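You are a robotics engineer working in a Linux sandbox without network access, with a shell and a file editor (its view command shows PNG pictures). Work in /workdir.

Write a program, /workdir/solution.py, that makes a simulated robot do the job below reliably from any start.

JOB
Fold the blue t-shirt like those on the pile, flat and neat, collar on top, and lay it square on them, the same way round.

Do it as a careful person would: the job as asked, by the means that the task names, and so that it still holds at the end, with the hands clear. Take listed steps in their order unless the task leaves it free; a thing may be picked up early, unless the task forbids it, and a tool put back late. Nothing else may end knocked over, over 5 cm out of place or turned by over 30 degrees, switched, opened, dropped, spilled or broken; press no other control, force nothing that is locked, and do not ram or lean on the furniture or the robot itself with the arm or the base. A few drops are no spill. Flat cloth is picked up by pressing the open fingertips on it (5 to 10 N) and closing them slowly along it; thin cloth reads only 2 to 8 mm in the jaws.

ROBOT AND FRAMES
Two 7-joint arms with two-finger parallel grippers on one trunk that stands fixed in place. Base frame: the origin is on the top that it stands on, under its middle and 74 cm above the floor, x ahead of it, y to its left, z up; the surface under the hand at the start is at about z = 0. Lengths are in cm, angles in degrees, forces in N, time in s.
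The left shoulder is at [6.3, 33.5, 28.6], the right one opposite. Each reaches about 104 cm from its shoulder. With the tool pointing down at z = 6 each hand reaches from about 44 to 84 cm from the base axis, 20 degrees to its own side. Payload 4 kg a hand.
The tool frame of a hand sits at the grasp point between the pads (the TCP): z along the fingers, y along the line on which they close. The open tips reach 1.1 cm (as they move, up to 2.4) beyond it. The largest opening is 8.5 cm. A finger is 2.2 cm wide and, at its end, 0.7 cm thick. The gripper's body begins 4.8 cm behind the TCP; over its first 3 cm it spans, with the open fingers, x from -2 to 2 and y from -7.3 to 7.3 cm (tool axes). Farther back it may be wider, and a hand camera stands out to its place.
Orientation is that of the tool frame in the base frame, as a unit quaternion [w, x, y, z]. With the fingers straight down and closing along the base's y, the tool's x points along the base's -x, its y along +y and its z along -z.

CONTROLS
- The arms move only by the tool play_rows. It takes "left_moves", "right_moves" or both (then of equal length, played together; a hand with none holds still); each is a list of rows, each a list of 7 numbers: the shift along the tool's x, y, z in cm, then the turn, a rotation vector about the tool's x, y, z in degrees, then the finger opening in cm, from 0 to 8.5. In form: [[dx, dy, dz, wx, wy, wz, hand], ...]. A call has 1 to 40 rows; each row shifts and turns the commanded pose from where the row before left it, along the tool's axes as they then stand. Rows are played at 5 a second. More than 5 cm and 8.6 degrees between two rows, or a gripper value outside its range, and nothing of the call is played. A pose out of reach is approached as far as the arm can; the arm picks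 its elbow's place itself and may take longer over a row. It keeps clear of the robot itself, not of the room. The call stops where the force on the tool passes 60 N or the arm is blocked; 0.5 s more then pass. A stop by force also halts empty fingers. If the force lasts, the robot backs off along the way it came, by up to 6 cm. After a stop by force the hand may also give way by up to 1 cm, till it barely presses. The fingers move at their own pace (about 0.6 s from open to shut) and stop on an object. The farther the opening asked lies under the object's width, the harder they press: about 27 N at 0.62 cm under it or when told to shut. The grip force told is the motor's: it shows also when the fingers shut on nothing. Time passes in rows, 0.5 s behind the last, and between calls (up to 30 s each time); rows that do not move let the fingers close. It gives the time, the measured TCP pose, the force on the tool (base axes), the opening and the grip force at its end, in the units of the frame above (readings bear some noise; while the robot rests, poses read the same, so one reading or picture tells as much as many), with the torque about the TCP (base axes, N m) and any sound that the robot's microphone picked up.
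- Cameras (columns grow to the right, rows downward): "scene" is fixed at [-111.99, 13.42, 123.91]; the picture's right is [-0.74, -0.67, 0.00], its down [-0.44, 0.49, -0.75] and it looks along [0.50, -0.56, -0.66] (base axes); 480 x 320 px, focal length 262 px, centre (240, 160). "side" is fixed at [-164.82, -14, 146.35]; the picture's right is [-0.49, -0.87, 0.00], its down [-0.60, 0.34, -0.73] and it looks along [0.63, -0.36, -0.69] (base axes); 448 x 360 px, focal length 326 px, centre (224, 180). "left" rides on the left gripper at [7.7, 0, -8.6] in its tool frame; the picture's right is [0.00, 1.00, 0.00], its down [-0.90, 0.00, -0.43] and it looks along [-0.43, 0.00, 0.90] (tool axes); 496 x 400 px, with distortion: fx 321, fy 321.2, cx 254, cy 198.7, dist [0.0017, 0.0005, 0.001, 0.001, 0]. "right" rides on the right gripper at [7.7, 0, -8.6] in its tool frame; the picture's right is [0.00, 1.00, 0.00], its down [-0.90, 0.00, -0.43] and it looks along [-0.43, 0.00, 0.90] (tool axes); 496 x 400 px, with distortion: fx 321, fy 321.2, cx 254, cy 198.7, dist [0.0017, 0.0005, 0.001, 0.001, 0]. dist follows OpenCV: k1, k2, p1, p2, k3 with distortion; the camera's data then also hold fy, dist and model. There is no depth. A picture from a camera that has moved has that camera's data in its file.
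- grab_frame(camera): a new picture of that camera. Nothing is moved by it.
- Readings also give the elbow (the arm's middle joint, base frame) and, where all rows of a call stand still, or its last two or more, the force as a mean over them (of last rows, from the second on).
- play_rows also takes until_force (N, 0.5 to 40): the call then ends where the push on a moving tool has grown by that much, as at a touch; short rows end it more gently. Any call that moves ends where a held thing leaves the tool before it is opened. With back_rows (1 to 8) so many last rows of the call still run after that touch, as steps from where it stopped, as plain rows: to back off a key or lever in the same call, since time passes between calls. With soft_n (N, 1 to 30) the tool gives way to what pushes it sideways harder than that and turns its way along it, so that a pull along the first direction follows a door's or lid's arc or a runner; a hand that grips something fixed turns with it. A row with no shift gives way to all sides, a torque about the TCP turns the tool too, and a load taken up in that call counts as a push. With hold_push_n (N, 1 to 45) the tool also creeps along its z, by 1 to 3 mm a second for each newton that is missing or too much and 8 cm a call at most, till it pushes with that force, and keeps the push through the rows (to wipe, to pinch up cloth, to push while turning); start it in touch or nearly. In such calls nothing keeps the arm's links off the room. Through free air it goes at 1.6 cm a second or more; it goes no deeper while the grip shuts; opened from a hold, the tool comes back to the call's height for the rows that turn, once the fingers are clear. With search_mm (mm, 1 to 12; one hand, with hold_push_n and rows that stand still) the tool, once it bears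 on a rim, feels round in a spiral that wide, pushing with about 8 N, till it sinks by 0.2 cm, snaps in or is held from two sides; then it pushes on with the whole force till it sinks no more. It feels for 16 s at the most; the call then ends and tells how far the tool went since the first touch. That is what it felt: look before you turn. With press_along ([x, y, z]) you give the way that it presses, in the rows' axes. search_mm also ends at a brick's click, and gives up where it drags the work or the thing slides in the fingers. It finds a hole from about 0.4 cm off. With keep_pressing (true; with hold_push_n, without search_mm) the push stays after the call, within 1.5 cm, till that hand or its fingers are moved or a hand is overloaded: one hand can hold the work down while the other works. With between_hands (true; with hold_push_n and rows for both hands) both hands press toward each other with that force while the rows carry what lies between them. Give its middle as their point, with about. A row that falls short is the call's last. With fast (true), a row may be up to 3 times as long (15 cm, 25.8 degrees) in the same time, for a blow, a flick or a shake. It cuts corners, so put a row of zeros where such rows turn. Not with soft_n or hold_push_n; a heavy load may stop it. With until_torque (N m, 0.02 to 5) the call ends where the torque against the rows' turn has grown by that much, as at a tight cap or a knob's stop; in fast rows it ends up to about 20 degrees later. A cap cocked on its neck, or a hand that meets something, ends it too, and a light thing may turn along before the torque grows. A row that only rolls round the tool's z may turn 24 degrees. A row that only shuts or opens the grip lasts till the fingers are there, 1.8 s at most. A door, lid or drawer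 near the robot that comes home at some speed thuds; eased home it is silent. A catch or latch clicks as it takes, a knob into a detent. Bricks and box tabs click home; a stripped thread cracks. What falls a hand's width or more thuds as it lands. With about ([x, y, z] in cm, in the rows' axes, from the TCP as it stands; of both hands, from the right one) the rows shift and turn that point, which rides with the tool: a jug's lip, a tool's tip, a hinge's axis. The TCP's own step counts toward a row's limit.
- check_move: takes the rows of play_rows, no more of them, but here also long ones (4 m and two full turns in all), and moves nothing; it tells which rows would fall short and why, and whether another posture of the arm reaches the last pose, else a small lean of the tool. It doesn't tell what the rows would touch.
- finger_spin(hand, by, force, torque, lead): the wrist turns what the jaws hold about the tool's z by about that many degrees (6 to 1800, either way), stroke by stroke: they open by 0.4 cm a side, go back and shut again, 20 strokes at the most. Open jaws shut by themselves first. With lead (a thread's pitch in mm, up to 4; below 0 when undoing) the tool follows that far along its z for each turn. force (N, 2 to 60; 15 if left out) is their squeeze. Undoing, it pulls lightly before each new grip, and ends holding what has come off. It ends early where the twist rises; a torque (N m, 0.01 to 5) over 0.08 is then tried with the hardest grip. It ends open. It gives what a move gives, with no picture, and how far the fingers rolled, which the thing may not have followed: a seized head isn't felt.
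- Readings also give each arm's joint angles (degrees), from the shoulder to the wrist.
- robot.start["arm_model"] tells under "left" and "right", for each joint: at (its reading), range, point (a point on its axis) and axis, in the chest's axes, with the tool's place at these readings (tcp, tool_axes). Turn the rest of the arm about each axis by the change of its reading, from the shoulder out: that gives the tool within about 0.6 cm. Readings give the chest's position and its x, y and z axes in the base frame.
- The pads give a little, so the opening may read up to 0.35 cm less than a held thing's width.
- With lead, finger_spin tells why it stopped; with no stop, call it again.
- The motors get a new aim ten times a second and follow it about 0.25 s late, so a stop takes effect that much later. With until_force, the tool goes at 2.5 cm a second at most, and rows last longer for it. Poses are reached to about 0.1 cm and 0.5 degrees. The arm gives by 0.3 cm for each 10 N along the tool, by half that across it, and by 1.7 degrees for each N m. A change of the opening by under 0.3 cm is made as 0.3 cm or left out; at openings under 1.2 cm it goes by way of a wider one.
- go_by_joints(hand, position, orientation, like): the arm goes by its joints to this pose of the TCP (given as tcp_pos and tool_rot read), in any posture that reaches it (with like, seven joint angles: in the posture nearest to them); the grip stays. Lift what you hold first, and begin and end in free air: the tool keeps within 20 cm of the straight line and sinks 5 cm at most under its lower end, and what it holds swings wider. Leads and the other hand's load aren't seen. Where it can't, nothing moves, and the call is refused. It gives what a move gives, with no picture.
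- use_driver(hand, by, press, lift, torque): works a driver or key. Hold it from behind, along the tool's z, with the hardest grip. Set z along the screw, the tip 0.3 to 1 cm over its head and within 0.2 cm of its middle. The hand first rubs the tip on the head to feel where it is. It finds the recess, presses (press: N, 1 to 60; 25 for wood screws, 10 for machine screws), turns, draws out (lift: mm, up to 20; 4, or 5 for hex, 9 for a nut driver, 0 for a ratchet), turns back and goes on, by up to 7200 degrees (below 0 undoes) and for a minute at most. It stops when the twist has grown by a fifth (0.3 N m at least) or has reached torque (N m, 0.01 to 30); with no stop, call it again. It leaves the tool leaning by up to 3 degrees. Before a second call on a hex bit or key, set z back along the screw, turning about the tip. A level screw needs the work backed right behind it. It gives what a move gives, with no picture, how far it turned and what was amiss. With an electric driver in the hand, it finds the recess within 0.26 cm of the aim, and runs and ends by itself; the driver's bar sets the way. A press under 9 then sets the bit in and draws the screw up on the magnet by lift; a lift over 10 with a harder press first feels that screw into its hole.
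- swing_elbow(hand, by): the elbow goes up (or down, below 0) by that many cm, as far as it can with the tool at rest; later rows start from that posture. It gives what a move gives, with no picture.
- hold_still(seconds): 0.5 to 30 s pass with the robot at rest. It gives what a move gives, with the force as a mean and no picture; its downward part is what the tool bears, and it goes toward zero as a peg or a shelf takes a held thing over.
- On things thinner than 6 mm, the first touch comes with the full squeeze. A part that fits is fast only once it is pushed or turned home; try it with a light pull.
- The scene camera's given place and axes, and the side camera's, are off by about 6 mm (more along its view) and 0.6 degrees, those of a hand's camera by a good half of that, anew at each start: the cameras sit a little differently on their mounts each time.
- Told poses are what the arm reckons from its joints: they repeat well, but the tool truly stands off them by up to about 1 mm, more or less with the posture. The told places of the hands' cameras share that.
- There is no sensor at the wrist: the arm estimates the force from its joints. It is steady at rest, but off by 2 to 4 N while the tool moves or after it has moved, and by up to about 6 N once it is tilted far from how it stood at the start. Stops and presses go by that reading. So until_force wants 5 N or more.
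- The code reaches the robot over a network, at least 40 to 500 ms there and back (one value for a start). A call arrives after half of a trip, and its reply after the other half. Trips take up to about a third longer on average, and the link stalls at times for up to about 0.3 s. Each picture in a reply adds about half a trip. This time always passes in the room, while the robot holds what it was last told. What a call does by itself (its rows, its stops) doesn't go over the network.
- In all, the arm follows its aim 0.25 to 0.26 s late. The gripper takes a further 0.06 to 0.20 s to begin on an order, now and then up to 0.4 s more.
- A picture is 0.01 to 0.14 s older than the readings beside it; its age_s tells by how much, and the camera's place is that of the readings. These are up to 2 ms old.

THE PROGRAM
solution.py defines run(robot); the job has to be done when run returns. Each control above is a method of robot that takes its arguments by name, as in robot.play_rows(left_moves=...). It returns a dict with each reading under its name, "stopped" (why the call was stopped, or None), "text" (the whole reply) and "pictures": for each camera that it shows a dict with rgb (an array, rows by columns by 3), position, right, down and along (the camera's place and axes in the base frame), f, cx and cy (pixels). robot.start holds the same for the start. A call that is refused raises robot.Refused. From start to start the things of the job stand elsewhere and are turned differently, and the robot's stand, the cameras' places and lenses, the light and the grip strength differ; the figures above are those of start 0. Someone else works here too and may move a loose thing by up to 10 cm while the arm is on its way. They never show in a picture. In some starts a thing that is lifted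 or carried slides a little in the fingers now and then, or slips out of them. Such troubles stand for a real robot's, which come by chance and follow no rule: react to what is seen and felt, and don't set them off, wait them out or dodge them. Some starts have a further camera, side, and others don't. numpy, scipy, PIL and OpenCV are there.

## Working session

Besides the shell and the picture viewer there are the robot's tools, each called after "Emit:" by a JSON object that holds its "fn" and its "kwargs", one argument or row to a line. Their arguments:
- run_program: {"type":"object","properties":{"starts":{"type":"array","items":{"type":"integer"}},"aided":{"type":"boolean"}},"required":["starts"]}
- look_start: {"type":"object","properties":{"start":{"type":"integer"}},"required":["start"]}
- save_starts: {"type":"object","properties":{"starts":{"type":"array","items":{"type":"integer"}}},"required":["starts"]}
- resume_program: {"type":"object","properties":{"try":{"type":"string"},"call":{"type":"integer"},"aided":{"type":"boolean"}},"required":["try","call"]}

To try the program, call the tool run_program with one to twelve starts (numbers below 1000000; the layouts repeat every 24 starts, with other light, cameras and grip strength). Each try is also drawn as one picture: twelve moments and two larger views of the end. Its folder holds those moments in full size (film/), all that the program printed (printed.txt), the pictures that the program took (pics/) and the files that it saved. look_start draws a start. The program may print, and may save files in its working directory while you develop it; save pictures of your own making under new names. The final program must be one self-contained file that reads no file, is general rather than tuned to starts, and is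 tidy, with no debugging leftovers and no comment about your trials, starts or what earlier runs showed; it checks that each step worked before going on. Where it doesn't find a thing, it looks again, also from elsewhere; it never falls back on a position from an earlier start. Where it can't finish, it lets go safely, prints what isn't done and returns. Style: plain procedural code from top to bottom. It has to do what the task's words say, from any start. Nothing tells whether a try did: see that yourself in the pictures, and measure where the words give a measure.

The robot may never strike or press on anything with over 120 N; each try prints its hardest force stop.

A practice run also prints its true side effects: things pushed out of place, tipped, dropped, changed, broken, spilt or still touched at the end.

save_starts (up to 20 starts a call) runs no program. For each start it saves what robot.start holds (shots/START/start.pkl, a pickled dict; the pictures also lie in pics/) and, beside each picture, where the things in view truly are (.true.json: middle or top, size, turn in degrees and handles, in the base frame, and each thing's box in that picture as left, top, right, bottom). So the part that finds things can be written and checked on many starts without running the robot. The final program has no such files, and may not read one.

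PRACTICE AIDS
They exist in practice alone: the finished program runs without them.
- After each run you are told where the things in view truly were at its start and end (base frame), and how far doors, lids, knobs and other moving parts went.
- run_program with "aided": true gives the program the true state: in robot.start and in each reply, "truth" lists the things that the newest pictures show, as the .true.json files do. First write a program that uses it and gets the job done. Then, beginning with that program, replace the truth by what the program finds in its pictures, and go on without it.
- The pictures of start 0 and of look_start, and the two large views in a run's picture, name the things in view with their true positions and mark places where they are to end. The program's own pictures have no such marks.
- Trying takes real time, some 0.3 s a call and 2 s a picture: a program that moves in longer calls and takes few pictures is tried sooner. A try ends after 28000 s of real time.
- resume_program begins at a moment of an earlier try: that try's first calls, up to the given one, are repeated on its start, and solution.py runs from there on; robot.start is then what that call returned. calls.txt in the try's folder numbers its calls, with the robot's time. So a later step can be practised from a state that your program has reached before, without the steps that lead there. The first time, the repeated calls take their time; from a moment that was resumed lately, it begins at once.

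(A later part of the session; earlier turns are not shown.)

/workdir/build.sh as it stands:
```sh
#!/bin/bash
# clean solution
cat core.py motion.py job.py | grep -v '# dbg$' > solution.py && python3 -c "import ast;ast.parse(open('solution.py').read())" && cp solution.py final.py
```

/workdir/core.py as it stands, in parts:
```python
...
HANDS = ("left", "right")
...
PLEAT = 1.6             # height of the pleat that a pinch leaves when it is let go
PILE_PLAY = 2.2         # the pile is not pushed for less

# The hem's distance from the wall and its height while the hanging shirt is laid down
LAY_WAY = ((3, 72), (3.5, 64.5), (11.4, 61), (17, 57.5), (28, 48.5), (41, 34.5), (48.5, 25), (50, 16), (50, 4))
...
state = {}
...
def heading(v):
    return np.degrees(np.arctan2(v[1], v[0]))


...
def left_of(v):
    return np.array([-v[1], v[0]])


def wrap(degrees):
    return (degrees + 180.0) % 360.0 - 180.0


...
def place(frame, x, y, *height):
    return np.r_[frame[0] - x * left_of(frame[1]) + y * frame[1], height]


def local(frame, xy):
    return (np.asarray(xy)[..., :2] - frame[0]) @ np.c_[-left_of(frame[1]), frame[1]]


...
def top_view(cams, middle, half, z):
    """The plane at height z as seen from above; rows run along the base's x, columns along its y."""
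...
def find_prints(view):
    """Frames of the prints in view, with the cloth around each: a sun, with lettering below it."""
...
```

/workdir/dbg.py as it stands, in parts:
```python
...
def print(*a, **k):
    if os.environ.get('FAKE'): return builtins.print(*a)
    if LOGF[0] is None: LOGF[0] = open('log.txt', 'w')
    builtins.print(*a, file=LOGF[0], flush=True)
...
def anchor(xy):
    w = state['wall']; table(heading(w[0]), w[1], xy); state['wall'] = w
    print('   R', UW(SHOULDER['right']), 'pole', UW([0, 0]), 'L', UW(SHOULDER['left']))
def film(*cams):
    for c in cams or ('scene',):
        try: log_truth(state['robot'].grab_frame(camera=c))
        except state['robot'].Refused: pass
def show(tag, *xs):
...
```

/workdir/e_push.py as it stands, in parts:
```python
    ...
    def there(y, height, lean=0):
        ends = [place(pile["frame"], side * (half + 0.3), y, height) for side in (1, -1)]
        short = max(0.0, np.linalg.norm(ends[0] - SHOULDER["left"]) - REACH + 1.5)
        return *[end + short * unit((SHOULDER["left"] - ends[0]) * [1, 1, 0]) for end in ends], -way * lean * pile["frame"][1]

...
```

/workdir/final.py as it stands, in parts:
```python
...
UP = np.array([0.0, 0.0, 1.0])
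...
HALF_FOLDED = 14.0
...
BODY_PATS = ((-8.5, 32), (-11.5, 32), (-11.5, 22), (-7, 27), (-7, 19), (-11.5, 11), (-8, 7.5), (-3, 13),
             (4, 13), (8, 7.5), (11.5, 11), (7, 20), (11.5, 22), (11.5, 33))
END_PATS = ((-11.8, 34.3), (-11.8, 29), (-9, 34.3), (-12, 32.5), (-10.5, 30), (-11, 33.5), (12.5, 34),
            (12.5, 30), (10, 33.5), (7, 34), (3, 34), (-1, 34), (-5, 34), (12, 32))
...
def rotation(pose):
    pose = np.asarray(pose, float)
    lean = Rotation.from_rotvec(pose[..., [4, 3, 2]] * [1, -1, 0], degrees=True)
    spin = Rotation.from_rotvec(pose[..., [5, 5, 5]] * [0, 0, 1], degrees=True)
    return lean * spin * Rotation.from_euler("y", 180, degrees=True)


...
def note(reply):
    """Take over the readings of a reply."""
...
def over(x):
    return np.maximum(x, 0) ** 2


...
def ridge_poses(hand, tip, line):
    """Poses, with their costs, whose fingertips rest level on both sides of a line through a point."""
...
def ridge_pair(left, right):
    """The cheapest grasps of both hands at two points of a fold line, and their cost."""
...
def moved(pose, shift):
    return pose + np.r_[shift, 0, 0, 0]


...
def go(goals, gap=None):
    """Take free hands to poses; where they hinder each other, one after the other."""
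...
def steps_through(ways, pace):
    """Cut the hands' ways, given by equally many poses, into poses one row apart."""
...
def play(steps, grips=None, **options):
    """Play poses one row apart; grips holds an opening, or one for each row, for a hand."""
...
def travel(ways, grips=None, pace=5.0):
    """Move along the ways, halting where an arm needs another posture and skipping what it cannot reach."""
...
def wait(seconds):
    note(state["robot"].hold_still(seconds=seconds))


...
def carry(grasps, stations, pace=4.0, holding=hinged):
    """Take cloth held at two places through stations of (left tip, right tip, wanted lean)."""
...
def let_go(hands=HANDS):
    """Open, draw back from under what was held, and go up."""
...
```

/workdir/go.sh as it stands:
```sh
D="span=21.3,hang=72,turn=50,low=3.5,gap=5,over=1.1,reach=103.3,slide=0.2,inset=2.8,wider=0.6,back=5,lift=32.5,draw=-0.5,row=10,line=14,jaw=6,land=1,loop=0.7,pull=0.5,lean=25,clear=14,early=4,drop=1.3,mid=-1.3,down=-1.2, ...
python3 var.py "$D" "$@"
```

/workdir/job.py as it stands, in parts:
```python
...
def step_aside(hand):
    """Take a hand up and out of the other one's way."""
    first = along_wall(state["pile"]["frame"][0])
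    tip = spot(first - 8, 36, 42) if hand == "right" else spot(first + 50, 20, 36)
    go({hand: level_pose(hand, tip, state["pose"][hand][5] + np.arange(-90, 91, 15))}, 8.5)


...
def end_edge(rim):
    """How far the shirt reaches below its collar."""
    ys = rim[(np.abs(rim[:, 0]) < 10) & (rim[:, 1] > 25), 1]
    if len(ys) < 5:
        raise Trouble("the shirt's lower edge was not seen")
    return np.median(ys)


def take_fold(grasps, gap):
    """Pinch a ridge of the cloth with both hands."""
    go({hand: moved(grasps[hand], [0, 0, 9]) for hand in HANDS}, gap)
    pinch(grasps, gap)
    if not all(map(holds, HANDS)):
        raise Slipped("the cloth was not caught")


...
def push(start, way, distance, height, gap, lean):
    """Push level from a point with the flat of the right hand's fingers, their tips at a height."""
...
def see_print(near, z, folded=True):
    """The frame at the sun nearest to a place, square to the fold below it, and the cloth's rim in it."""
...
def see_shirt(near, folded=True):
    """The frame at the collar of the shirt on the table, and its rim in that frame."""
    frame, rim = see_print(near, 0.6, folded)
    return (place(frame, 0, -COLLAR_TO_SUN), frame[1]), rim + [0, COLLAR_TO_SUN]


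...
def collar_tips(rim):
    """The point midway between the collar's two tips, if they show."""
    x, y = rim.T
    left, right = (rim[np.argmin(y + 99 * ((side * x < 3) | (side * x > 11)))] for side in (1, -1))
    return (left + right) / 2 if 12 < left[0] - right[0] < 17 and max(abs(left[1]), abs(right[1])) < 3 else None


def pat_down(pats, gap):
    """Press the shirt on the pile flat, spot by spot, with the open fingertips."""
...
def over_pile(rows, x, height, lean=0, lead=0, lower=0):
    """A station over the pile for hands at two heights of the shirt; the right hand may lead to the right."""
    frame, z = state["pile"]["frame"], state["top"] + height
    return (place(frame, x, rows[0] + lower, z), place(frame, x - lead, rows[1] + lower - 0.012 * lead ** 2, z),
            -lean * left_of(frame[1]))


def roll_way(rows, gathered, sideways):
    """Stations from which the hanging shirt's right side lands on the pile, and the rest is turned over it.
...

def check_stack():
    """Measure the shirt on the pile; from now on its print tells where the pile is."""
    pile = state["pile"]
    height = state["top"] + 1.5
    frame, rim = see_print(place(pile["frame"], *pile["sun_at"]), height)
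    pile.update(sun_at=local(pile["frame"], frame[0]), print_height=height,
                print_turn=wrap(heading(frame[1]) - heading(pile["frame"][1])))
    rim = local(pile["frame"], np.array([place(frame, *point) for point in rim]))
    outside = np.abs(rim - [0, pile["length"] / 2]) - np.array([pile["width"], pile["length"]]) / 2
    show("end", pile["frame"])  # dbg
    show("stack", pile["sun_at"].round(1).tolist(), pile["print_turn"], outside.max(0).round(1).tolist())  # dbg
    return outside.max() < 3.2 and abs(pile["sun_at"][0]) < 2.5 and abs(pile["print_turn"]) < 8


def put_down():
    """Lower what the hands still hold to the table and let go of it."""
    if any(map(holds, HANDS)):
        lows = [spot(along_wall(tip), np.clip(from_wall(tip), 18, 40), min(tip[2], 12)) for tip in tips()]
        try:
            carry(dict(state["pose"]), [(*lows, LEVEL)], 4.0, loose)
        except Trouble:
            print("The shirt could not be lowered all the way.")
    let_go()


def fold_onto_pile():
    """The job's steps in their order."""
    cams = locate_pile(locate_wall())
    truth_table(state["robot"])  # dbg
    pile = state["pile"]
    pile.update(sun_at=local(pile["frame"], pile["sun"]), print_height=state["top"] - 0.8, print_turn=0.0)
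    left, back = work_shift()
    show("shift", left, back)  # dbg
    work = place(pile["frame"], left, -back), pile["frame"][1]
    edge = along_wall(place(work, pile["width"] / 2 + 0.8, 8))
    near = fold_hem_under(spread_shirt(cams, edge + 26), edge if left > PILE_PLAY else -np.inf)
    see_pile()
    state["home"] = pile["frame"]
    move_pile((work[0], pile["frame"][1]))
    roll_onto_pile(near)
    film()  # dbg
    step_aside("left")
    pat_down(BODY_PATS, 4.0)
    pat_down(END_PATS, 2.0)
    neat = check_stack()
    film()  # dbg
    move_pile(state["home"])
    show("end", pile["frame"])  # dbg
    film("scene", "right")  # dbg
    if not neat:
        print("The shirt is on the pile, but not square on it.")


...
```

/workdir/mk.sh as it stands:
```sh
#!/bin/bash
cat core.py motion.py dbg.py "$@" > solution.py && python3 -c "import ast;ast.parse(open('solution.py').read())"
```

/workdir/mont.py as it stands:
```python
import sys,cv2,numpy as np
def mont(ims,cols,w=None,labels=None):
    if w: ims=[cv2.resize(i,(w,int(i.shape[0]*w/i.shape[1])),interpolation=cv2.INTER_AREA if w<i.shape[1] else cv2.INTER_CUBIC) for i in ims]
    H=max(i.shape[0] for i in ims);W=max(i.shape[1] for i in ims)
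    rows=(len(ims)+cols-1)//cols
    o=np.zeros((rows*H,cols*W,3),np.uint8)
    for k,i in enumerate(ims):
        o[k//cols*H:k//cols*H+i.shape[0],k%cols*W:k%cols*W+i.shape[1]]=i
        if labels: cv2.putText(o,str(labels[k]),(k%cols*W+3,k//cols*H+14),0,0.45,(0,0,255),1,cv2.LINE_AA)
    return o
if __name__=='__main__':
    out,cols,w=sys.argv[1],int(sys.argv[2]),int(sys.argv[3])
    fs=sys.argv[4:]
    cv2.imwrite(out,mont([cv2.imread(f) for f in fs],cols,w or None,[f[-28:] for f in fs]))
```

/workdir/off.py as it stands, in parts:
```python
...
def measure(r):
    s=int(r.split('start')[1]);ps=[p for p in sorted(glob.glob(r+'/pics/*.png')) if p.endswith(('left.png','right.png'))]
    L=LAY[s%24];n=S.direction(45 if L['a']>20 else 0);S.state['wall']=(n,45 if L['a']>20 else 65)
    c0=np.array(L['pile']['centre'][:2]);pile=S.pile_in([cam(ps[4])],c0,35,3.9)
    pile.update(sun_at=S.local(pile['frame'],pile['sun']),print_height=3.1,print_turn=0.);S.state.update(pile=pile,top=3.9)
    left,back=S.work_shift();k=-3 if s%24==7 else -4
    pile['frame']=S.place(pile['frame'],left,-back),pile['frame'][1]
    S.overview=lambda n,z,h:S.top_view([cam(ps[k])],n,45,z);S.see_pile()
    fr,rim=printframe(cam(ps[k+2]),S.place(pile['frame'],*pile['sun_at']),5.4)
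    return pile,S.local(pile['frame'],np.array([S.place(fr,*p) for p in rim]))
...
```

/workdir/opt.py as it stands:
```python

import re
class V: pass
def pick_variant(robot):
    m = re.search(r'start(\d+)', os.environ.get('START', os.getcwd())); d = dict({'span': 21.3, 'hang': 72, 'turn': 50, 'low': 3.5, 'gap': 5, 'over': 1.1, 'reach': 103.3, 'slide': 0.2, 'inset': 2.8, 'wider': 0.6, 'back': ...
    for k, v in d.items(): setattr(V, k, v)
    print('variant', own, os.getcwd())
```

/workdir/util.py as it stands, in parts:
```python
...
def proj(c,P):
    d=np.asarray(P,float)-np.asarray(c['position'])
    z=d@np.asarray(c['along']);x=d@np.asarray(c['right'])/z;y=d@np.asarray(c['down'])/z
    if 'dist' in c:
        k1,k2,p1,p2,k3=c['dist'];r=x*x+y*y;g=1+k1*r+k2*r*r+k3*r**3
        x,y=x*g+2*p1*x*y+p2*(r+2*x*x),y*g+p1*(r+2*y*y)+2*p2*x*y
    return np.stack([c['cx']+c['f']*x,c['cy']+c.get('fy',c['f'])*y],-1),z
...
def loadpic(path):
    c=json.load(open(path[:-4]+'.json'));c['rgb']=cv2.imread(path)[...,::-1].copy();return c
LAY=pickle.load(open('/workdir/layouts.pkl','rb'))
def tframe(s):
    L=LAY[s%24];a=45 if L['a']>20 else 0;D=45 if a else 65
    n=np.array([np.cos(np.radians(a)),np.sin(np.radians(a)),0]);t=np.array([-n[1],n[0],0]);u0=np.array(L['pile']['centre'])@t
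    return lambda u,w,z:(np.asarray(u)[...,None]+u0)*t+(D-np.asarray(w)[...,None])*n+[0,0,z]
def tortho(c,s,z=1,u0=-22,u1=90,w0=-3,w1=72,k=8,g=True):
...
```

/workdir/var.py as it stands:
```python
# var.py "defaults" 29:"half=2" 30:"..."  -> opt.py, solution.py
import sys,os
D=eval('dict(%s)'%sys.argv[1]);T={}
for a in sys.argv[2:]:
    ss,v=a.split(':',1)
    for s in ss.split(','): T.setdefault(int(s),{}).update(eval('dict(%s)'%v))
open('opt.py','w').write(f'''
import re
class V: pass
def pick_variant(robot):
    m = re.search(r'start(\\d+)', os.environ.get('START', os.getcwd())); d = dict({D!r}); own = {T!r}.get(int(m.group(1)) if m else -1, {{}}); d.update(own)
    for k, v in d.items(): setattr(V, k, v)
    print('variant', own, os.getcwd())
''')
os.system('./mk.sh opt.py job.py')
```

```bash
cd /workdir && python3 - <<'E'
s=open('job.py').read()
a=s.index('def check_stack(');b=s.index('def put_down(')
new='''def see_stack():
    """The rim of the shirt on the pile, in the pile's frame; from now on its print tells where the pile is."""
    pile = state["pile"]
    height = state["top"] + 1.5
    frame, rim = see_print(place(pile["frame"], *pile["sun_at"]), height)
    pile.update(sun_at=local(pile["frame"], frame[0]), print_height=height,
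                print_turn=wrap(heading(frame[1]) - heading(pile["frame"][1])))
    show("end", pile["frame"])  # dbg
    return local(pile["frame"], np.array([place(frame, *point) for point in rim]))


def tuck_in(x, y):
    """Push a part of the shirt that sticks out at a side back to the pile's edge, and pat it flat there."""
    pile, side = state["pile"], np.sign(x)
    y = np.clip(y, 3, pile["length"] - 3)
    start = place(pile["frame"], x + 3 * side, y)
    push(start, side * left_of(pile["frame"][1]), abs(x) + 1 - pile["width"] / 2, state["top"] - 1.5, 4.0, 0)


def square_up():
    """Measure the shirt on the pile, tuck in what sticks out, and tell whether it then lies square."""
    pile = state["pile"]
    size = np.array([pile["width"], pile["length"]]) / 2
    for attempt in range(4):
        rim = see_stack()
        outside = np.abs(rim - [0, size[1]]) - size
        show("stack", pile["sun_at"].round(1).tolist(), pile["print_turn"], outside.max(0).round(1).tolist())  # dbg
        if attempt == 3 or not OVERHANG < outside[:, 0].max() < 8:
            return outside.max() < 3.2 and abs(pile["sun_at"][0]) < 2.5 and abs(pile["print_turn"]) < 8
        tuck_in(*rim[outside[:, 0].argmax()])


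'''
s=s[:a]+new+s[b:]
s=s.replace("neat = check_stack()","neat = square_up()")
open('job.py','w').write(s)
s=open('core.py').read()
s=s.replace("PILE_PLAY = 2.2         # the pile is not pushed for less\n","PILE_PLAY = 2.2         # the pile is not pushed for less\nOVERHANG = 2.2          # nor is the shirt's side tucked in\n")
open('core.py','w').write(s)
E
cat > e_tuck.py <<'E'

def setup(robot):
    state.update(robot=robot, pose={}, opening={}, white={}, grip={hand: 8.5 for hand in HANDS}, home=None)
    note(robot.start)
    state['wall'] = (np.array([1.0, 0]), 65.0)
    anchor(np.array([17.7, -59.1]))
    state['top'] = 3.9
    state['pile'] = {'frame': (np.array([54.31098066, -47.44160251]), np.array([-0.99825828, -0.05899504])), 'width': 27.4, 'length': 35.43,
                     'sun_at': np.array([-0.065, 19.17]), 'print_height': 3.1, 'print_turn': 0.0}

def report():
    rim = see_stack(); x, y = rim.T
    print('   RIM left', [round(float(x[(y > a) & (y < a + 4)].max()), 1) for a in range(3, 35, 4)], 'right', [round(float(x[(y > a) & (y < a + 4)].min()), 1) for a in range(3, 35, 4)], 'y', y.min().round(1), y.max().round(1))
    film('right')
    return rim

@guarded
def run(robot):
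    setup(robot)
    rim = report()
    x, y = rim[np.abs(rim[:, 0]).argmax()]
    tuck_in(x, y)
    rim = report()
    if np.abs(rim[:, 0]).max() - 13.7 > 1.8:
        tuck_in(*rim[np.abs(rim[:, 0]).argmax()])
        rim = report()
    pat_down(((-8.5, 32), (-7, 27), (-11.5, 32), (-11.5, 26), (-9, 34.3)), 4.0)
    report()
E
bash go.sh; ./mk.sh opt.py job.py e_tuck.py; cat var.py | tail -8; FAKE=1 python3 -c "import solution"
```

```text
import re
class V: pass
def pick_variant(robot):
    m = re.search(r'start(\\d+)', os.environ.get('START', os.getcwd())); d = dict({D!r}); own = {T!r}.get(int(m.group(1)) if m else -1, {{}}); d.update(own)
    for k, v in d.items(): setattr(V, k, v)
    print('variant', own, os.getcwd())
''')
os.system('./mk.sh opt.py job.py')
```

Emit:
{"fn": "resume_program", "kwargs": {
  "try": "048_start2002",
  "call": 76,
  "aided": true
}}

```text
start 2002: the program ran to its end; ended at 264 s after 30 calls; force stops 0; side effects: uniform was pushed out of place; picture: runs/049_start2002/film.png
truly, at the start (base frame, cm): blue t-shirt middle [28.7, -14.5, 3.3], its own corners (two of the hem, then the upper outer ends) [[19.0, -34.0, 0.2], [16.9, 2.9, 0.2], [39.3, -6.9, 0.1], [37.6, -19.1, 0.1]], the middle of its top edge [32.4, -15.0, 7.3], 25% lying open; folded blue t-shirt middle [17.7, -59.1, 2.9], turned -90.0 degrees; folded blue t-shirt middle [19.4, -58.8, 0.9], turned -93.0 degrees
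truly, at the end (base frame, cm): blue t-shirt middle [35.0, -49.3, 4.9], its own corners (two of the hem, then the upper outer ends) [[45.8, -43.4, 4.8], [44.1, -51.1, 4.5], [38.0, -44.3, 4.0], [41.4, -49.7, 5.4]], the middle of its top edge [53.6, -46.9, 4.1], 31% lying open; folded blue t-shirt middle [36.8, -48.2, 2.9], turned -88.0 degrees; folded blue t-shirt middle [37.5, -48.2, 0.9], turned -89.0 degrees
```

```bash
cd /workdir; grep -v "^      J" runs/049_start2002/log.txt | grep "RIM\|own\|slab\|EXC\|Trace\|stopped" | cut -c1-220; cat > zt.py <<'E'
# zt.py RUNDIR scale: all 'end' pictures of one run
import sys,glob,re,os;from util import *
r='runs/'+sys.argv[1];s=int(r.split('start')[1]);k=float(sys.argv[2]);log=open(r+'/log.txt').read();ims=[]
x0,x1,y0,y1=-21,19,-4,41
for m in re.finditer(r"\* end \('F', \[([-\d.]+), ([-\d.]+)\], ([-\d.]+)\)",log):
    u,w,a=map(float,m.groups());a=np.radians(a)
    cam=pickle.load(open(sorted(glob.glob(r+'/cam*.pkl'))[int(re.findall(r'cam (\d+)',log[:m.start()])[-1])-1],'rb'))[0]
    X,Y=np.meshgrid(np.arange(x1,x0,-1/k),np.arange(y0,y1,1/k));uv=proj(cam,tframe(s)(u+X*np.cos(a)-Y*np.sin(a),w+X*np.sin(a)+Y*np.cos(a),5.2))[0].astype(np.float32)
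    im=cv2.remap(np.ascontiguousarray(cam['rgb'][...,::-1]),uv[...,0],uv[...,1],cv2.INTER_CUBIC).astype(np.float32)
    b=np.median(im[im[...,0]>im[...,2]+20][:,0]);im=np.clip(255*(np.clip(im,0,999)/b*0.72)**1.5,0,255).astype(np.uint8)
    cv2.rectangle(im,(int((x1-14.3)*k),int((-1.1-y0)*k)),(int((x1+14.3)*k),int((36.1-y0)*k)),(0,200,0));ims.append(im)
cv2.imwrite('v/a.png',mont(ims,len(ims),None,[str(i) for i in range(len(ims))]))
E
python3 zt.py 049_start2002 9
```

```text
   RIM left [13.9, 14.1, 14.1, 14.0, 13.9, 14.1, 14.1, 13.8] right [-14.5, -14.9, -15.1, -15.6, -15.8, -15.8, -17.3, -17.4] y -0.7 35.7
   own [[15.6, 19.2, 4.8], [8.0, 20.9, 4.5], [14.8, 27.0, 4.0], [9.4, 23.6, 5.4]] neck [12.2, 11.4, 4.1] open 0.31 top 7.3
   slab [10.9, 28.2, 2.9] 3.0
   RIM left [13.8, 14.1, 14.1, 14.0, 14.0, 14.1, 14.1, 13.9] right [-14.6, -14.9, -15.1, -15.6, -15.7, -15.7, -16.1, -15.4] y -0.7 35.7
   own [[15.6, 19.2, 4.8], [8.0, 20.9, 4.5], [14.8, 27.0, 4.0], [9.4, 23.6, 5.4]] neck [12.2, 11.4, 4.1] open 0.3 top 7.6
   slab [10.9, 28.2, 2.9] 3.0
   RIM left [13.8, 14.1, 14.2, 14.0, 14.0, 14.1, 14.1, 13.9] right [-14.5, -14.8, -15.0, -15.6, -15.6, -15.5, -16.2, -16.2] y -0.6 35.7
   own [[15.7, 19.2, 4.8], [8.0, 20.9, 4.5], [14.8, 27.0, 4.0], [9.4, 23.6, 5.4]] neck [12.2, 11.4, 4.1] open 0.3 top 7.6
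   slab [10.9, 28.2, 2.9] 2.0
   RIM left [13.9, 14.1, 14.1, 14.0, 14.0, 14.1, 14.1, 13.9] right [-14.6, -14.9, -15.1, -15.7, -15.8, -16.1, -16.8, -15.2] y -0.7 35.7
   own [[15.7, 19.2, 4.8], [8.0, 20.9, 4.5], [14.8, 27.0, 4.0], [9.4, 23.6, 5.4]] neck [12.2, 11.4, 4.1] open 0.31 top 7.2
   slab [10.9, 28.2, 2.9] 2.0
```

View /workdir/v/a.png

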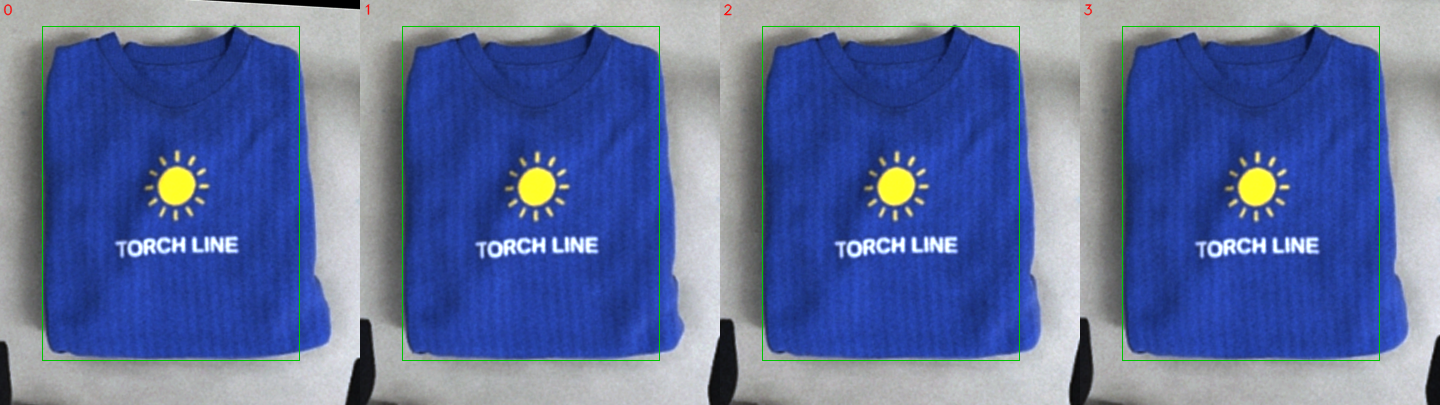

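```bash
cd /workdir && python3 - <<'E'
s=open('e_tuck.py').read()
s=s[:s.index('@guarded')]+'''
def tuck2(x, y, past, gap=4.0, lean=0, rise=0.3):
    pile, side = state["pile"], np.sign(x)
    start = place(pile["frame"], x + 3 * side, y); way = side * left_of(pile["frame"][1]); distance = abs(x) + 1 - pile["width"] / 2
    poses, costs = ridge_poses("right", np.r_[start, state["top"] - 1.5], way)
    leans = poses[:, 3:5] @ way
    poses[:, :3] += 0.0175 * gap ** 2 * rotation(poses).apply([0, 0, 1])
    poses[:, 2] += np.abs(np.sin(np.radians(leans)))
    costs += 0.01 * (leans - lean) ** 2 + 0.05 * over(-10 - leans)
    first = poses[costs.argmin()]
    mid = moved(first, np.r_[(distance - 0.5) * way, 0])
    up = moved(first, np.r_[distance * way, 1.5 + rise])
    last = moved(up, np.r_[past * way, 0])
    go({"right": moved(first, [0, 0, 13])}, gap)
    travel({"right": [moved(first, 3 * UP)]})
    travel({"right": [first, mid, up, last]}, None, 1.0)
    play(steps_through({"right": [moved(last, np.r_[-3.5 * way, 0.3])]}, 1.5), until_force=30)
    travel({"right": [moved(last, np.r_[-3.5 * way, 13])]})

@guarded
def run(robot):
    setup(robot)
    tuck2(-17.4, 31.5, 4.0)
    rim = report()
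    pat_down(((-8.5, 32), (-7, 27), (-11.5, 32), (-11.5, 26), (-9, 34.3)), 4.0)
    report()
'''
open('e_tuck.py','w').write(s)
E
./mk.sh opt.py job.py e_tuck.py
```

```text
(no output)
```

Emit:
{"fn": "resume_program", "kwargs": {
  "try": "048_start2002",
  "call": 76,
  "aided": true
}}

```text
start 2002: the program ran to its end; ended at 251 s after 17 calls; force stops 0; side effects: uniform was pushed out of place; picture: runs/050_start2002/film.png
truly, at the start (base frame, cm): blue t-shirt middle [28.7, -14.5, 3.3], its own corners (two of the hem, then the upper outer ends) [[19.0, -34.0, 0.2], [16.9, 2.9, 0.2], [39.3, -6.9, 0.1], [37.6, -19.1, 0.1]], the middle of its top edge [32.4, -15.0, 7.3], 25% lying open; folded blue t-shirt middle [17.7, -59.1, 2.9], turned -90.0 degrees; folded blue t-shirt middle [19.4, -58.8, 0.9], turned -93.0 degrees
truly, at the end (base frame, cm): blue t-shirt middle [35.6, -47.9, 4.9], its own corners (two of the hem, then the upper outer ends) [[46.8, -43.1, 4.8], [44.5, -50.5, 4.5], [39.0, -43.2, 4.0], [41.9, -48.9, 5.4]], the middle of its top edge [54.3, -47.3, 4.1], 30% lying open; folded blue t-shirt middle [37.5, -47.1, 2.9], turned -92.0 degrees; folded blue t-shirt middle [38.1, -47.7, 0.9], turned -93.0 degrees
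```

```bash
cd /workdir; grep -v "^      J" runs/050_start2002/log.txt | grep "RIM\|own\|slab\|EXC\|Trace\|stopped" | cut -c1-220; python3 zt.py 050_start2002 9
```

```text
   RIM left [14.3, 14.8, 15.0, 15.2, 15.9, 16.1, 16.3, 16.2] right [-14.4, -14.3, -14.3, -14.3, -14.4, -13.9, -13.3, -13.8] y -1.3 35.7
   own [[16.0, 18.2, 4.8], [8.6, 20.5, 4.5], [15.8, 26.0, 4.0], [10.2, 23.1, 5.4]] neck [11.8, 10.7, 4.1] open 0.3 top 8.6
   slab [12.0, 27.5, 2.9] -2.0
   RIM left [14.2, 14.7, 14.9, 15.3, 15.8, 16.1, 16.2, 16.2] right [-14.4, -14.4, -14.4, -14.4, -14.5, -14.1, -14.5, -14.8] y -1.3 35.6
   own [[16.0, 18.2, 4.8], [8.6, 20.5, 4.5], [15.9, 26.0, 4.0], [10.2, 23.1, 5.4]] neck [11.8, 10.7, 4.1] open 0.3 top 7.5
   slab [12.0, 27.5, 2.9] -2.0
```

View /workdir/v/a.png

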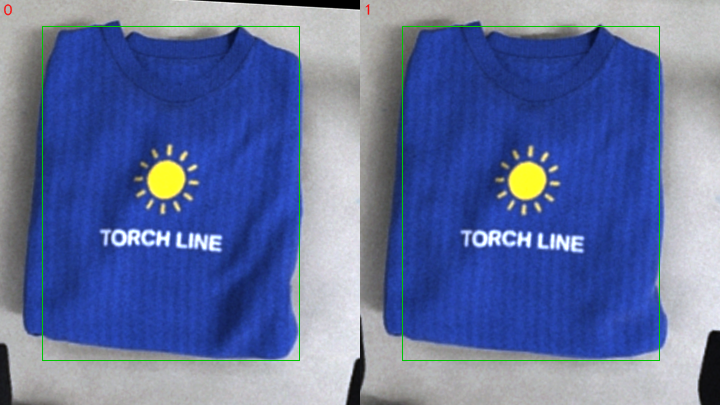

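```bash
cd /workdir && cp job_046.py job.py && cp core_046.py core.py && cp motion_046.py motion.py && ./build.sh && md5sum solution.py sol_046.py && cat > cor.py <<'E'
import off,glob,numpy as np,sol_046 as S,pickle
from util import *
rows=[]
for r in sorted(glob.glob('runs/04[678]_*')):
    s=int(r.split('start')[1]);pile,rim=off.measure(r);x,y=rim.T
    ps=[p for p in sorted(glob.glob(r+'/pics/*.png')) if p.endswith(('left.png','right.png'))]
    c=off.cam(ps[-2 if s%24==7 else -3]);c['free'][:]=1
    v=S.top_view([c],S.place(pile['frame'],35,15),60,0.6);pr=[p for p in S.find_prints(v) if np.linalg.norm(p[0][0]-S.place(pile['frame'],0,19))>15]
    if not pr: print(s,'none');continue
    S.overview=lambda n,z,h:S.top_view([c],n,45,z)
    f0=pr[0][0];fr,hr=S.see_shirt(f0[0]);L=S.end_edge(hr);col=S.collar_tips(hr)
    def ext(rim,side,a,b):
        m=(rim[:,1]>a)&(rim[:,1]<b)&(side*rim[:,0]>5);return (side*rim[m,0]).max() if m.any() else np.nan
    def endy(rim,a,b):
        m=(rim[:,0]>a)&(rim[:,0]<b)&(rim[:,1]>25);return rim[m,1].max() if m.any() else np.nan
    off_=S.local(pile['frame'],fr[0])
    rows.append([s,LAY[s%24]['a']>20,L,ext(hr,-1,L-5,L-1),ext(hr,1,L-5,L-1),endy(hr,-21,-17)-L,S.wrap(S.heading(fr[1])-S.heading(f0[1])),S.wrap(S.heading(fr[1])-S.heading(pile['frame'][1])),np.nan if col is None else col[0],off_[0],off_[1],
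                 ext(rim,-1,31,34),ext(rim,-1,17,22),ext(rim,-1,5,10),ext(rim,1,29,34),ext(rim,1,5,14),-y.min(),y.max()-pile['length']])
A=np.array(rows,float);pickle.dump(A,open('cor.pkl','wb'))
N='s B L Hright Hleft endR twist rot colx offx offy | R32 R20 R7 L32 L9 collar end'.replace('| ','').split()
print('      ',*['%6s'%n for n in N[11:]],'  mean sd')
for i in range(1,11):
    ok=~np.isnan(A[:,i]);print('%6s'%N[i],*['%6.2f'%np.corrcoef(A[ok,i],A[ok,j])[0,1] for j in range(11,18)],'  %.1f %.1f'%(A[ok,i].mean(),A[ok,i].std()))
print('mean  ',*['%6.1f'%v for v in A[:,11:].mean(0)]);print('sd    ',*['%6.1f'%v for v in A[:,11:].std(0)])
for q in A[np.argsort(-A[:,11])][[0,1,2,3,-4,-3,-2,-1]]: print(*['%.1f'%v for v in q])
E
python3 cor.py
```

```text
6f426f3aeb735f771467ea87c4187990  solution.py
6f426f3aeb735f771467ea87c4187990  sol_046.py
          R32    R20     R7    L32     L9 collar    end   mean sd
     B  -0.07   0.13   0.28   0.09  -0.05   0.13   0.29   0.7 0.5
     L   0.20   0.07  -0.01   0.32   0.51   0.51   0.27   35.9 0.6
Hright   0.01   0.21   0.24  -0.14  -0.26   0.28   0.01   30.3 8.5
 Hleft   0.30   0.13  -0.04  -0.21   0.19   0.32   0.03   23.8 0.7
  endR  -0.13   0.08   0.15  -0.18  -0.28  -0.03  -0.00   0.6 3.4
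 twist   0.14   0.23   0.27  -0.38  -0.09   0.05   0.02   0.2 1.3
   rot   0.05   0.08   0.00  -0.35  -0.03  -0.07  -0.26   -7.0 4.8
  colx   0.04  -0.19  -0.34   0.29   0.31   0.19  -0.10   0.7 0.5
  offx   0.09  -0.09  -0.22  -0.12   0.10  -0.08  -0.29   36.4 7.1
  offy   0.06  -0.15  -0.31  -0.13   0.14   0.01  -0.25   -18.8 8.9
mean     13.7   14.4   14.2   14.5   14.6    1.3    0.3
sd        0.9    0.5    0.5    0.5    0.5    0.4    0.5
2002.0 0.0 35.9 23.2 24.5 -0.0 1.0 -1.1 0.8 45.8 -7.3 17.4 15.7 14.7 14.0 14.1 0.7 0.2
212.0 0.0 35.1 24.2 24.1 0.3 0.8 0.1 0.2 47.9 -7.7 15.1 14.9 14.4 13.2 14.1 1.4 0.2
12012.0 1.0 36.8 25.1 24.2 0.3 0.2 -10.9 0.3 31.1 -28.0 14.8 15.2 14.8 14.8 14.3 1.2 1.6
203.0 1.0 35.7 44.7 22.4 0.3 -1.4 -9.9 0.2 32.4 -22.3 14.6 14.7 14.1 14.5 14.4 1.2 0.5
200.0 0.0 34.8 25.3 23.1 -0.1 -3.4 -8.8 1.2 43.4 -9.5 13.0 13.5 13.3 15.5 14.7 0.7 -0.3
218.0 1.0 34.2 32.4 22.9 0.4 1.3 -7.4 0.5 33.3 -29.5 12.9 14.6 14.6 14.4 13.8 -0.0 0.2
208.0 1.0 35.6 nan 23.6 -0.0 -0.1 -7.3 0.9 33.8 -16.0 12.9 13.4 13.6 14.5 14.8 1.4 0.8
7007.0 1.0 36.2 23.8 23.2 -0.0 0.6 -12.1 0.9 30.1 -27.9 12.9 13.9 14.5 15.4 14.6 1.4 0.2
```

```bash
cd /workdir && python3 - <<'E'
import glob;from util import *
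ims=[];names=[]
for r in ['048_start2002','046_start201','046_start202','048_start8008']:
    s=int(r.split('start')[1]);ps=[p for p in sorted(glob.glob('runs/'+r+'/pics/*.png')) if p.endswith(('left.png','right.png'))]
    im=tortho(loadpic(ps[-3]),s,0.6,u0=15,u1=88,w0=-2,w1=50,k=7,g=False).astype(np.float32)
    b=np.median(im[im[...,0]>im[...,2]+20][:,0]);ims.append(np.clip(255*(im/b*0.72)**1.5,0,255).astype(np.uint8));names.append(r)
cv2.imwrite('v/a.png',mont(ims,2,None,names))
E
```

```text
(no output)
```

View /workdir/v/a.png

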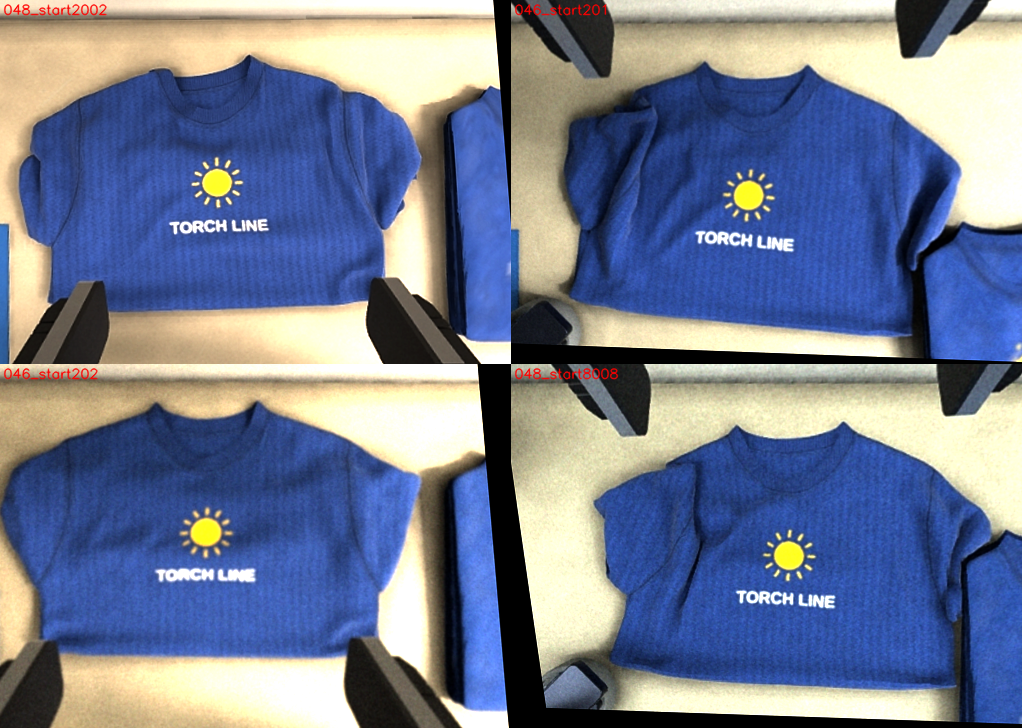

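```bash
cd /workdir && python3 - <<'E'
import glob;from util import *
ims=[];names=[]
for r in ['046_start201','048_start8008','048_start9009','046_start208']:
    s=int(r.split('start')[1]);ps=[p for p in sorted(glob.glob('runs/'+r+'/pics/*.png')) if p.endswith(('left.png','right.png'))]
    im=tortho(loadpic(ps[8]),s,0.6,u0=12,u1=92,w0=-2,w1=58,k=6,g=True).astype(np.float32)
    b=np.median(im[im[...,0]>im[...,2]+20][:,0]);ims.append(np.clip(255*(im/b*0.72)**1.5,0,255).astype(np.uint8));names.append(r)
cv2.imwrite('v/a.png',mont(ims,2,None,names))
E
```

```text
(no output)
```

View /workdir/v/a.png

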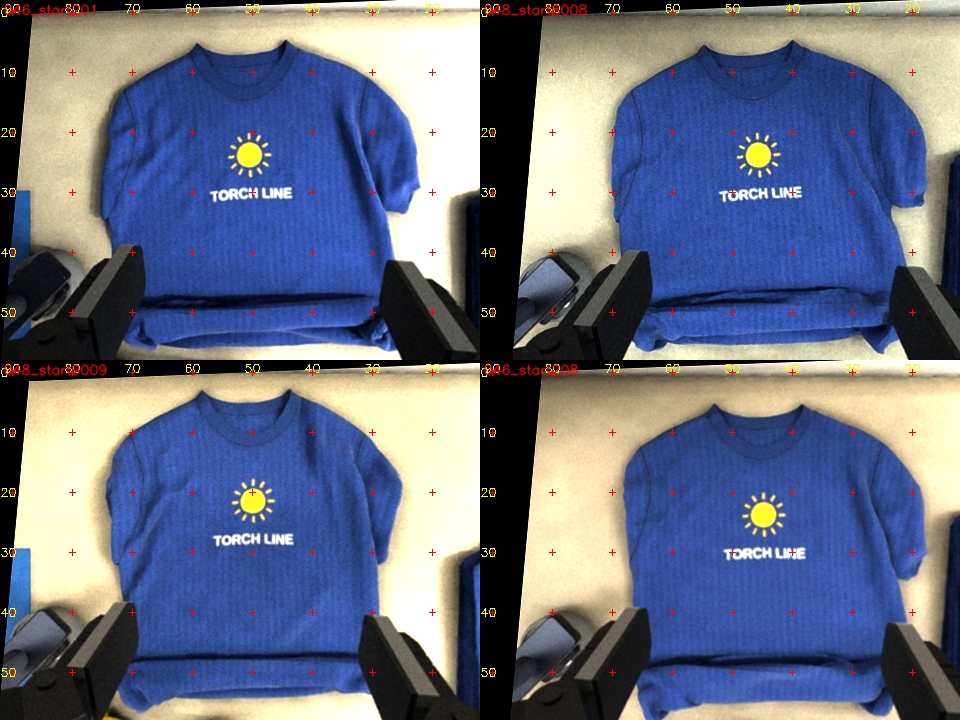

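```bash
cd /workdir && cat > ls_.py <<'E'
import off,glob,sys,numpy as np,sol_046 as S
from util import *
ims=[];names=[];k=5.5
for r in sorted(glob.glob(sys.argv[1])):
    s=int(r.split('start')[1]);pile,rim=off.measure(r)
    ps=[p for p in sorted(glob.glob(r+'/pics/*.png')) if p.endswith(('left.png','right.png'))]
    c=off.cam(ps[-2 if s%24==7 else -3]);c['free'][:]=1
    v=S.top_view([c],S.place(pile['frame'],35,15),60,0.6);pr=[p for p in S.find_prints(v) if np.linalg.norm(p[0][0]-S.place(pile['frame'],0,19))>15]
    S.overview=lambda n,z,h:S.top_view([c],n,45,z)
    fr,hr=S.see_shirt(pr[0][0][0])
    X,Y=np.meshgrid(np.arange(32,4,-1/k),np.arange(-2,30,1/k));P=fr[0]-X[...,None]*S.left_of(fr[1])+Y[...,None]*fr[1]
    uv=proj(c,np.dstack([P,0*X+.6]))[0].astype(np.float32)
    im=cv2.remap(np.ascontiguousarray(c['rgb'][...,::-1]),uv[...,0],uv[...,1],cv2.INTER_CUBIC).astype(np.float32)
    b=np.median(im[im[...,0]>im[...,2]+20][:,0]);im=np.clip(255*(im/b*0.72)**1.8,0,255).astype(np.uint8)
    cv2.drawMarker(im,(int(18*k),int(12.5*k)),(0,255,255),0,8);ims.append(im);names.append(str(s)+'AB'[int(LAY[s%24]['a']>20)])
cv2.imwrite('v/a.png',mont(ims,9,None,names))
E
python3 ls_.py 'runs/04[678]_*'
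```

```text
(no output)
```

View /workdir/v/a.png

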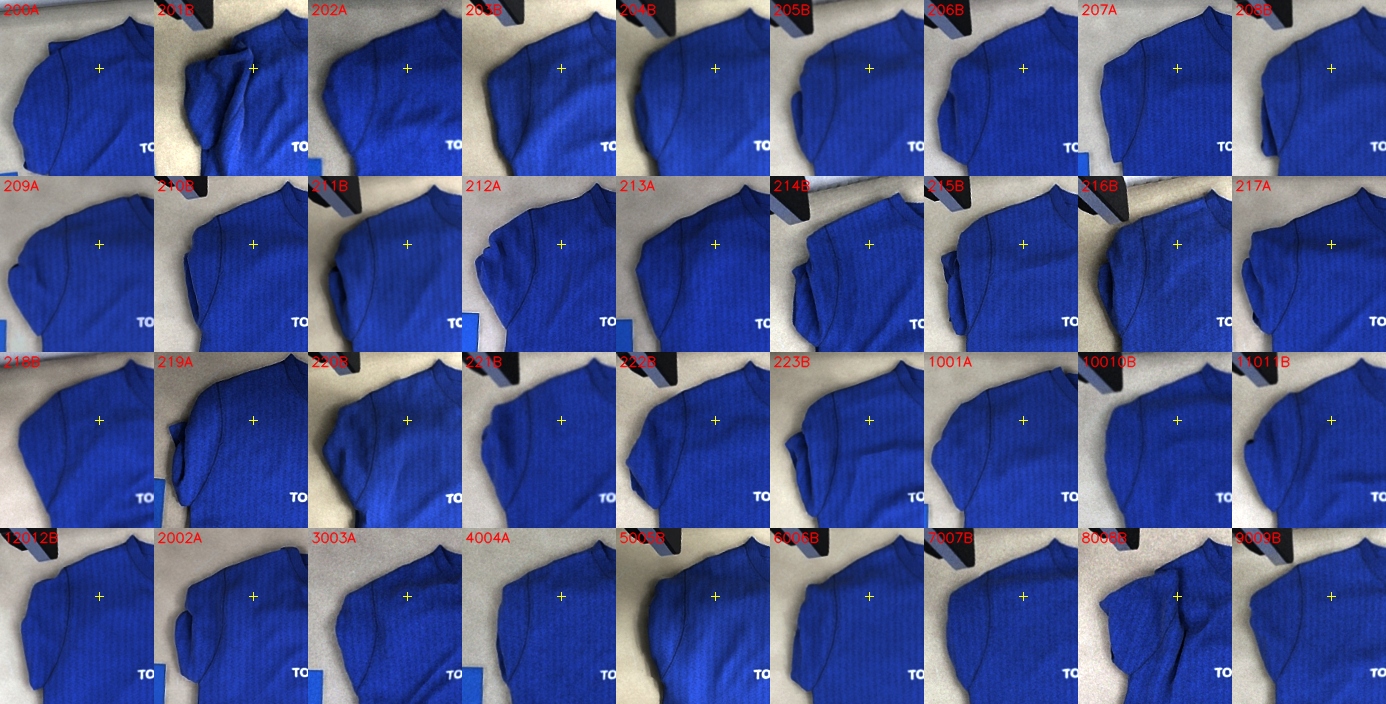

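```bash
cd /workdir && python3 - <<'E'
s=open('e_tuck.py').read()
s=s[:s.index('def report')]+'''
def see_stack():
    pile = state["pile"]
    height = state["top"] + 1.5
    frame, rim = see_print(place(pile["frame"], *pile["sun_at"]), height)
    pile.update(sun_at=local(pile["frame"], frame[0]), print_height=height,
                print_turn=wrap(heading(frame[1]) - heading(pile["frame"][1])))
    show("end", pile["frame"])
    return local(pile["frame"], np.array([place(frame, *point) for point in rim]))

def report():
    rim = see_stack(); x, y = rim.T
    print('   RIM left', [round(float(x[(y > a) & (y < a + 4)].max()), 1) for a in range(3, 35, 4)], 'right', [round(float(x[(y > a) & (y < a + 4)].min()), 1) for a in range(3, 35, 4)], 'y', y.min().round(1), y.max().round(1))
    film('right')
    return rim

def roll_again():
    pile, top = state["pile"], state["top"]
    rows = np.array([10.0, pile["length"] - 3.5])
    gap, inner = 5.0, 6.0
    x = pile["sun_at"][0] + HALF_FOLDED - inner + gap / 2
    gathered = inner - 0.5
    grasps = ridge_pair(*[place(pile["frame"], x, y, top) for y in rows])[0]
    take_fold(grasps, gap)
    print('   OPEN', state['opening'])
    way = roll_way(rows - 0.4, gathered, 0.4)
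    carry(grasps, [over_pile(rows, x - 1, 4), over_pile(rows, 0, 20), over_pile(rows, -6, 37), way[0]], 3.5)
    wait(0.6); film()
    carry(grasps, way[1:], 3.0)
    let_go()

@guarded
def run(robot):
    setup(robot)
    state['pile']['sun_at'] = np.array([-0.5, 18.0])
    roll_again()
    report()
    step_aside("left")
    pat_down(BODY_PATS, 4.0)
    pat_down(END_PATS, 2.0)
    report()
'''
open('e_again.py','w').write(s)
E
./mk.sh opt.py job.py e_again.py
```

```text
(no output)
```

Emit:
{"fn": "resume_program", "kwargs": {
  "try": "048_start2002",
  "call": 76,
  "aided": true
}}

```text
start 2002: the program ran to its end; ended at 229 s after 3 calls; force stops 0; side effects: uniform was pushed out of place; picture: runs/051_start2002/film.png
truly, at the start (base frame, cm): blue t-shirt middle [28.7, -14.5, 3.3], its own corners (two of the hem, then the upper outer ends) [[19.0, -34.0, 0.2], [16.9, 2.9, 0.2], [39.3, -6.9, 0.1], [37.6, -19.1, 0.1]], the middle of its top edge [32.4, -15.0, 7.3], 25% lying open; folded blue t-shirt middle [17.7, -59.1, 2.9], turned -90.0 degrees; folded blue t-shirt middle [19.4, -58.8, 0.9], turned -93.0 degrees
truly, at the end (base frame, cm): blue t-shirt middle [35.0, -49.3, 4.9], its own corners (two of the hem, then the upper outer ends) [[45.8, -43.5, 4.8], [44.1, -51.1, 4.5], [38.0, -44.3, 4.0], [41.4, -49.7, 5.4]], the middle of its top edge [53.6, -46.9, 4.1], 31% lying open; folded blue t-shirt middle [36.8, -48.2, 2.9], turned -87.0 degrees; folded blue t-shirt middle [37.5, -48.2, 0.9], turned -89.0 degrees
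EXC Trouble('stopped in row 12 (left hand): the arm was blocked (arm near the other arm); the commanded pose is now the measured one')
```

```bash
cd /workdir; grep -v "^      J" runs/051_start2002/log.txt | grep "RIM\|own\|slab\|EXC\|Trace\|stopped\|OPEN\|Trouble\|Slipped" | cut -c1-220; python3 zt.py 051_start2002 9
```

```text
[8s t=229.1] play stopped in row 12 (left hand): the arm was blocked (arm near the other arm); the commanded pose is now the measured one l:[20.9, 23.2, 14.3] [54, 3, 183] F[0, 2, 2] o5.0 r:[18.6, 40.6, 36.7] [-1, -15, 1
Traceback (most recent call last):
<run_path>.Trouble: stopped in row 12 (left hand): the arm was blocked (arm near the other arm); the commanded pose is now the measured oneTraceback (most recent call last):
  File "/workdir/zt.py", line 12, in <module>
    cv2.imwrite('v/a.png',mont(ims,len(ims),None,[str(i) for i in range(len(ims))]))
                          ~~~~^^^^^^^^^^^^^^^^^^^^^^^^^^^^^^^^^^^^^^^^^^^^^^^^^^^^^
  File "/workdir/mont.py", line 4, in mont
    H=max(i.shape[0] for i in ims);W=max(i.shape[1] for i in ims)
ValueError: max() iterable argument is empty
```

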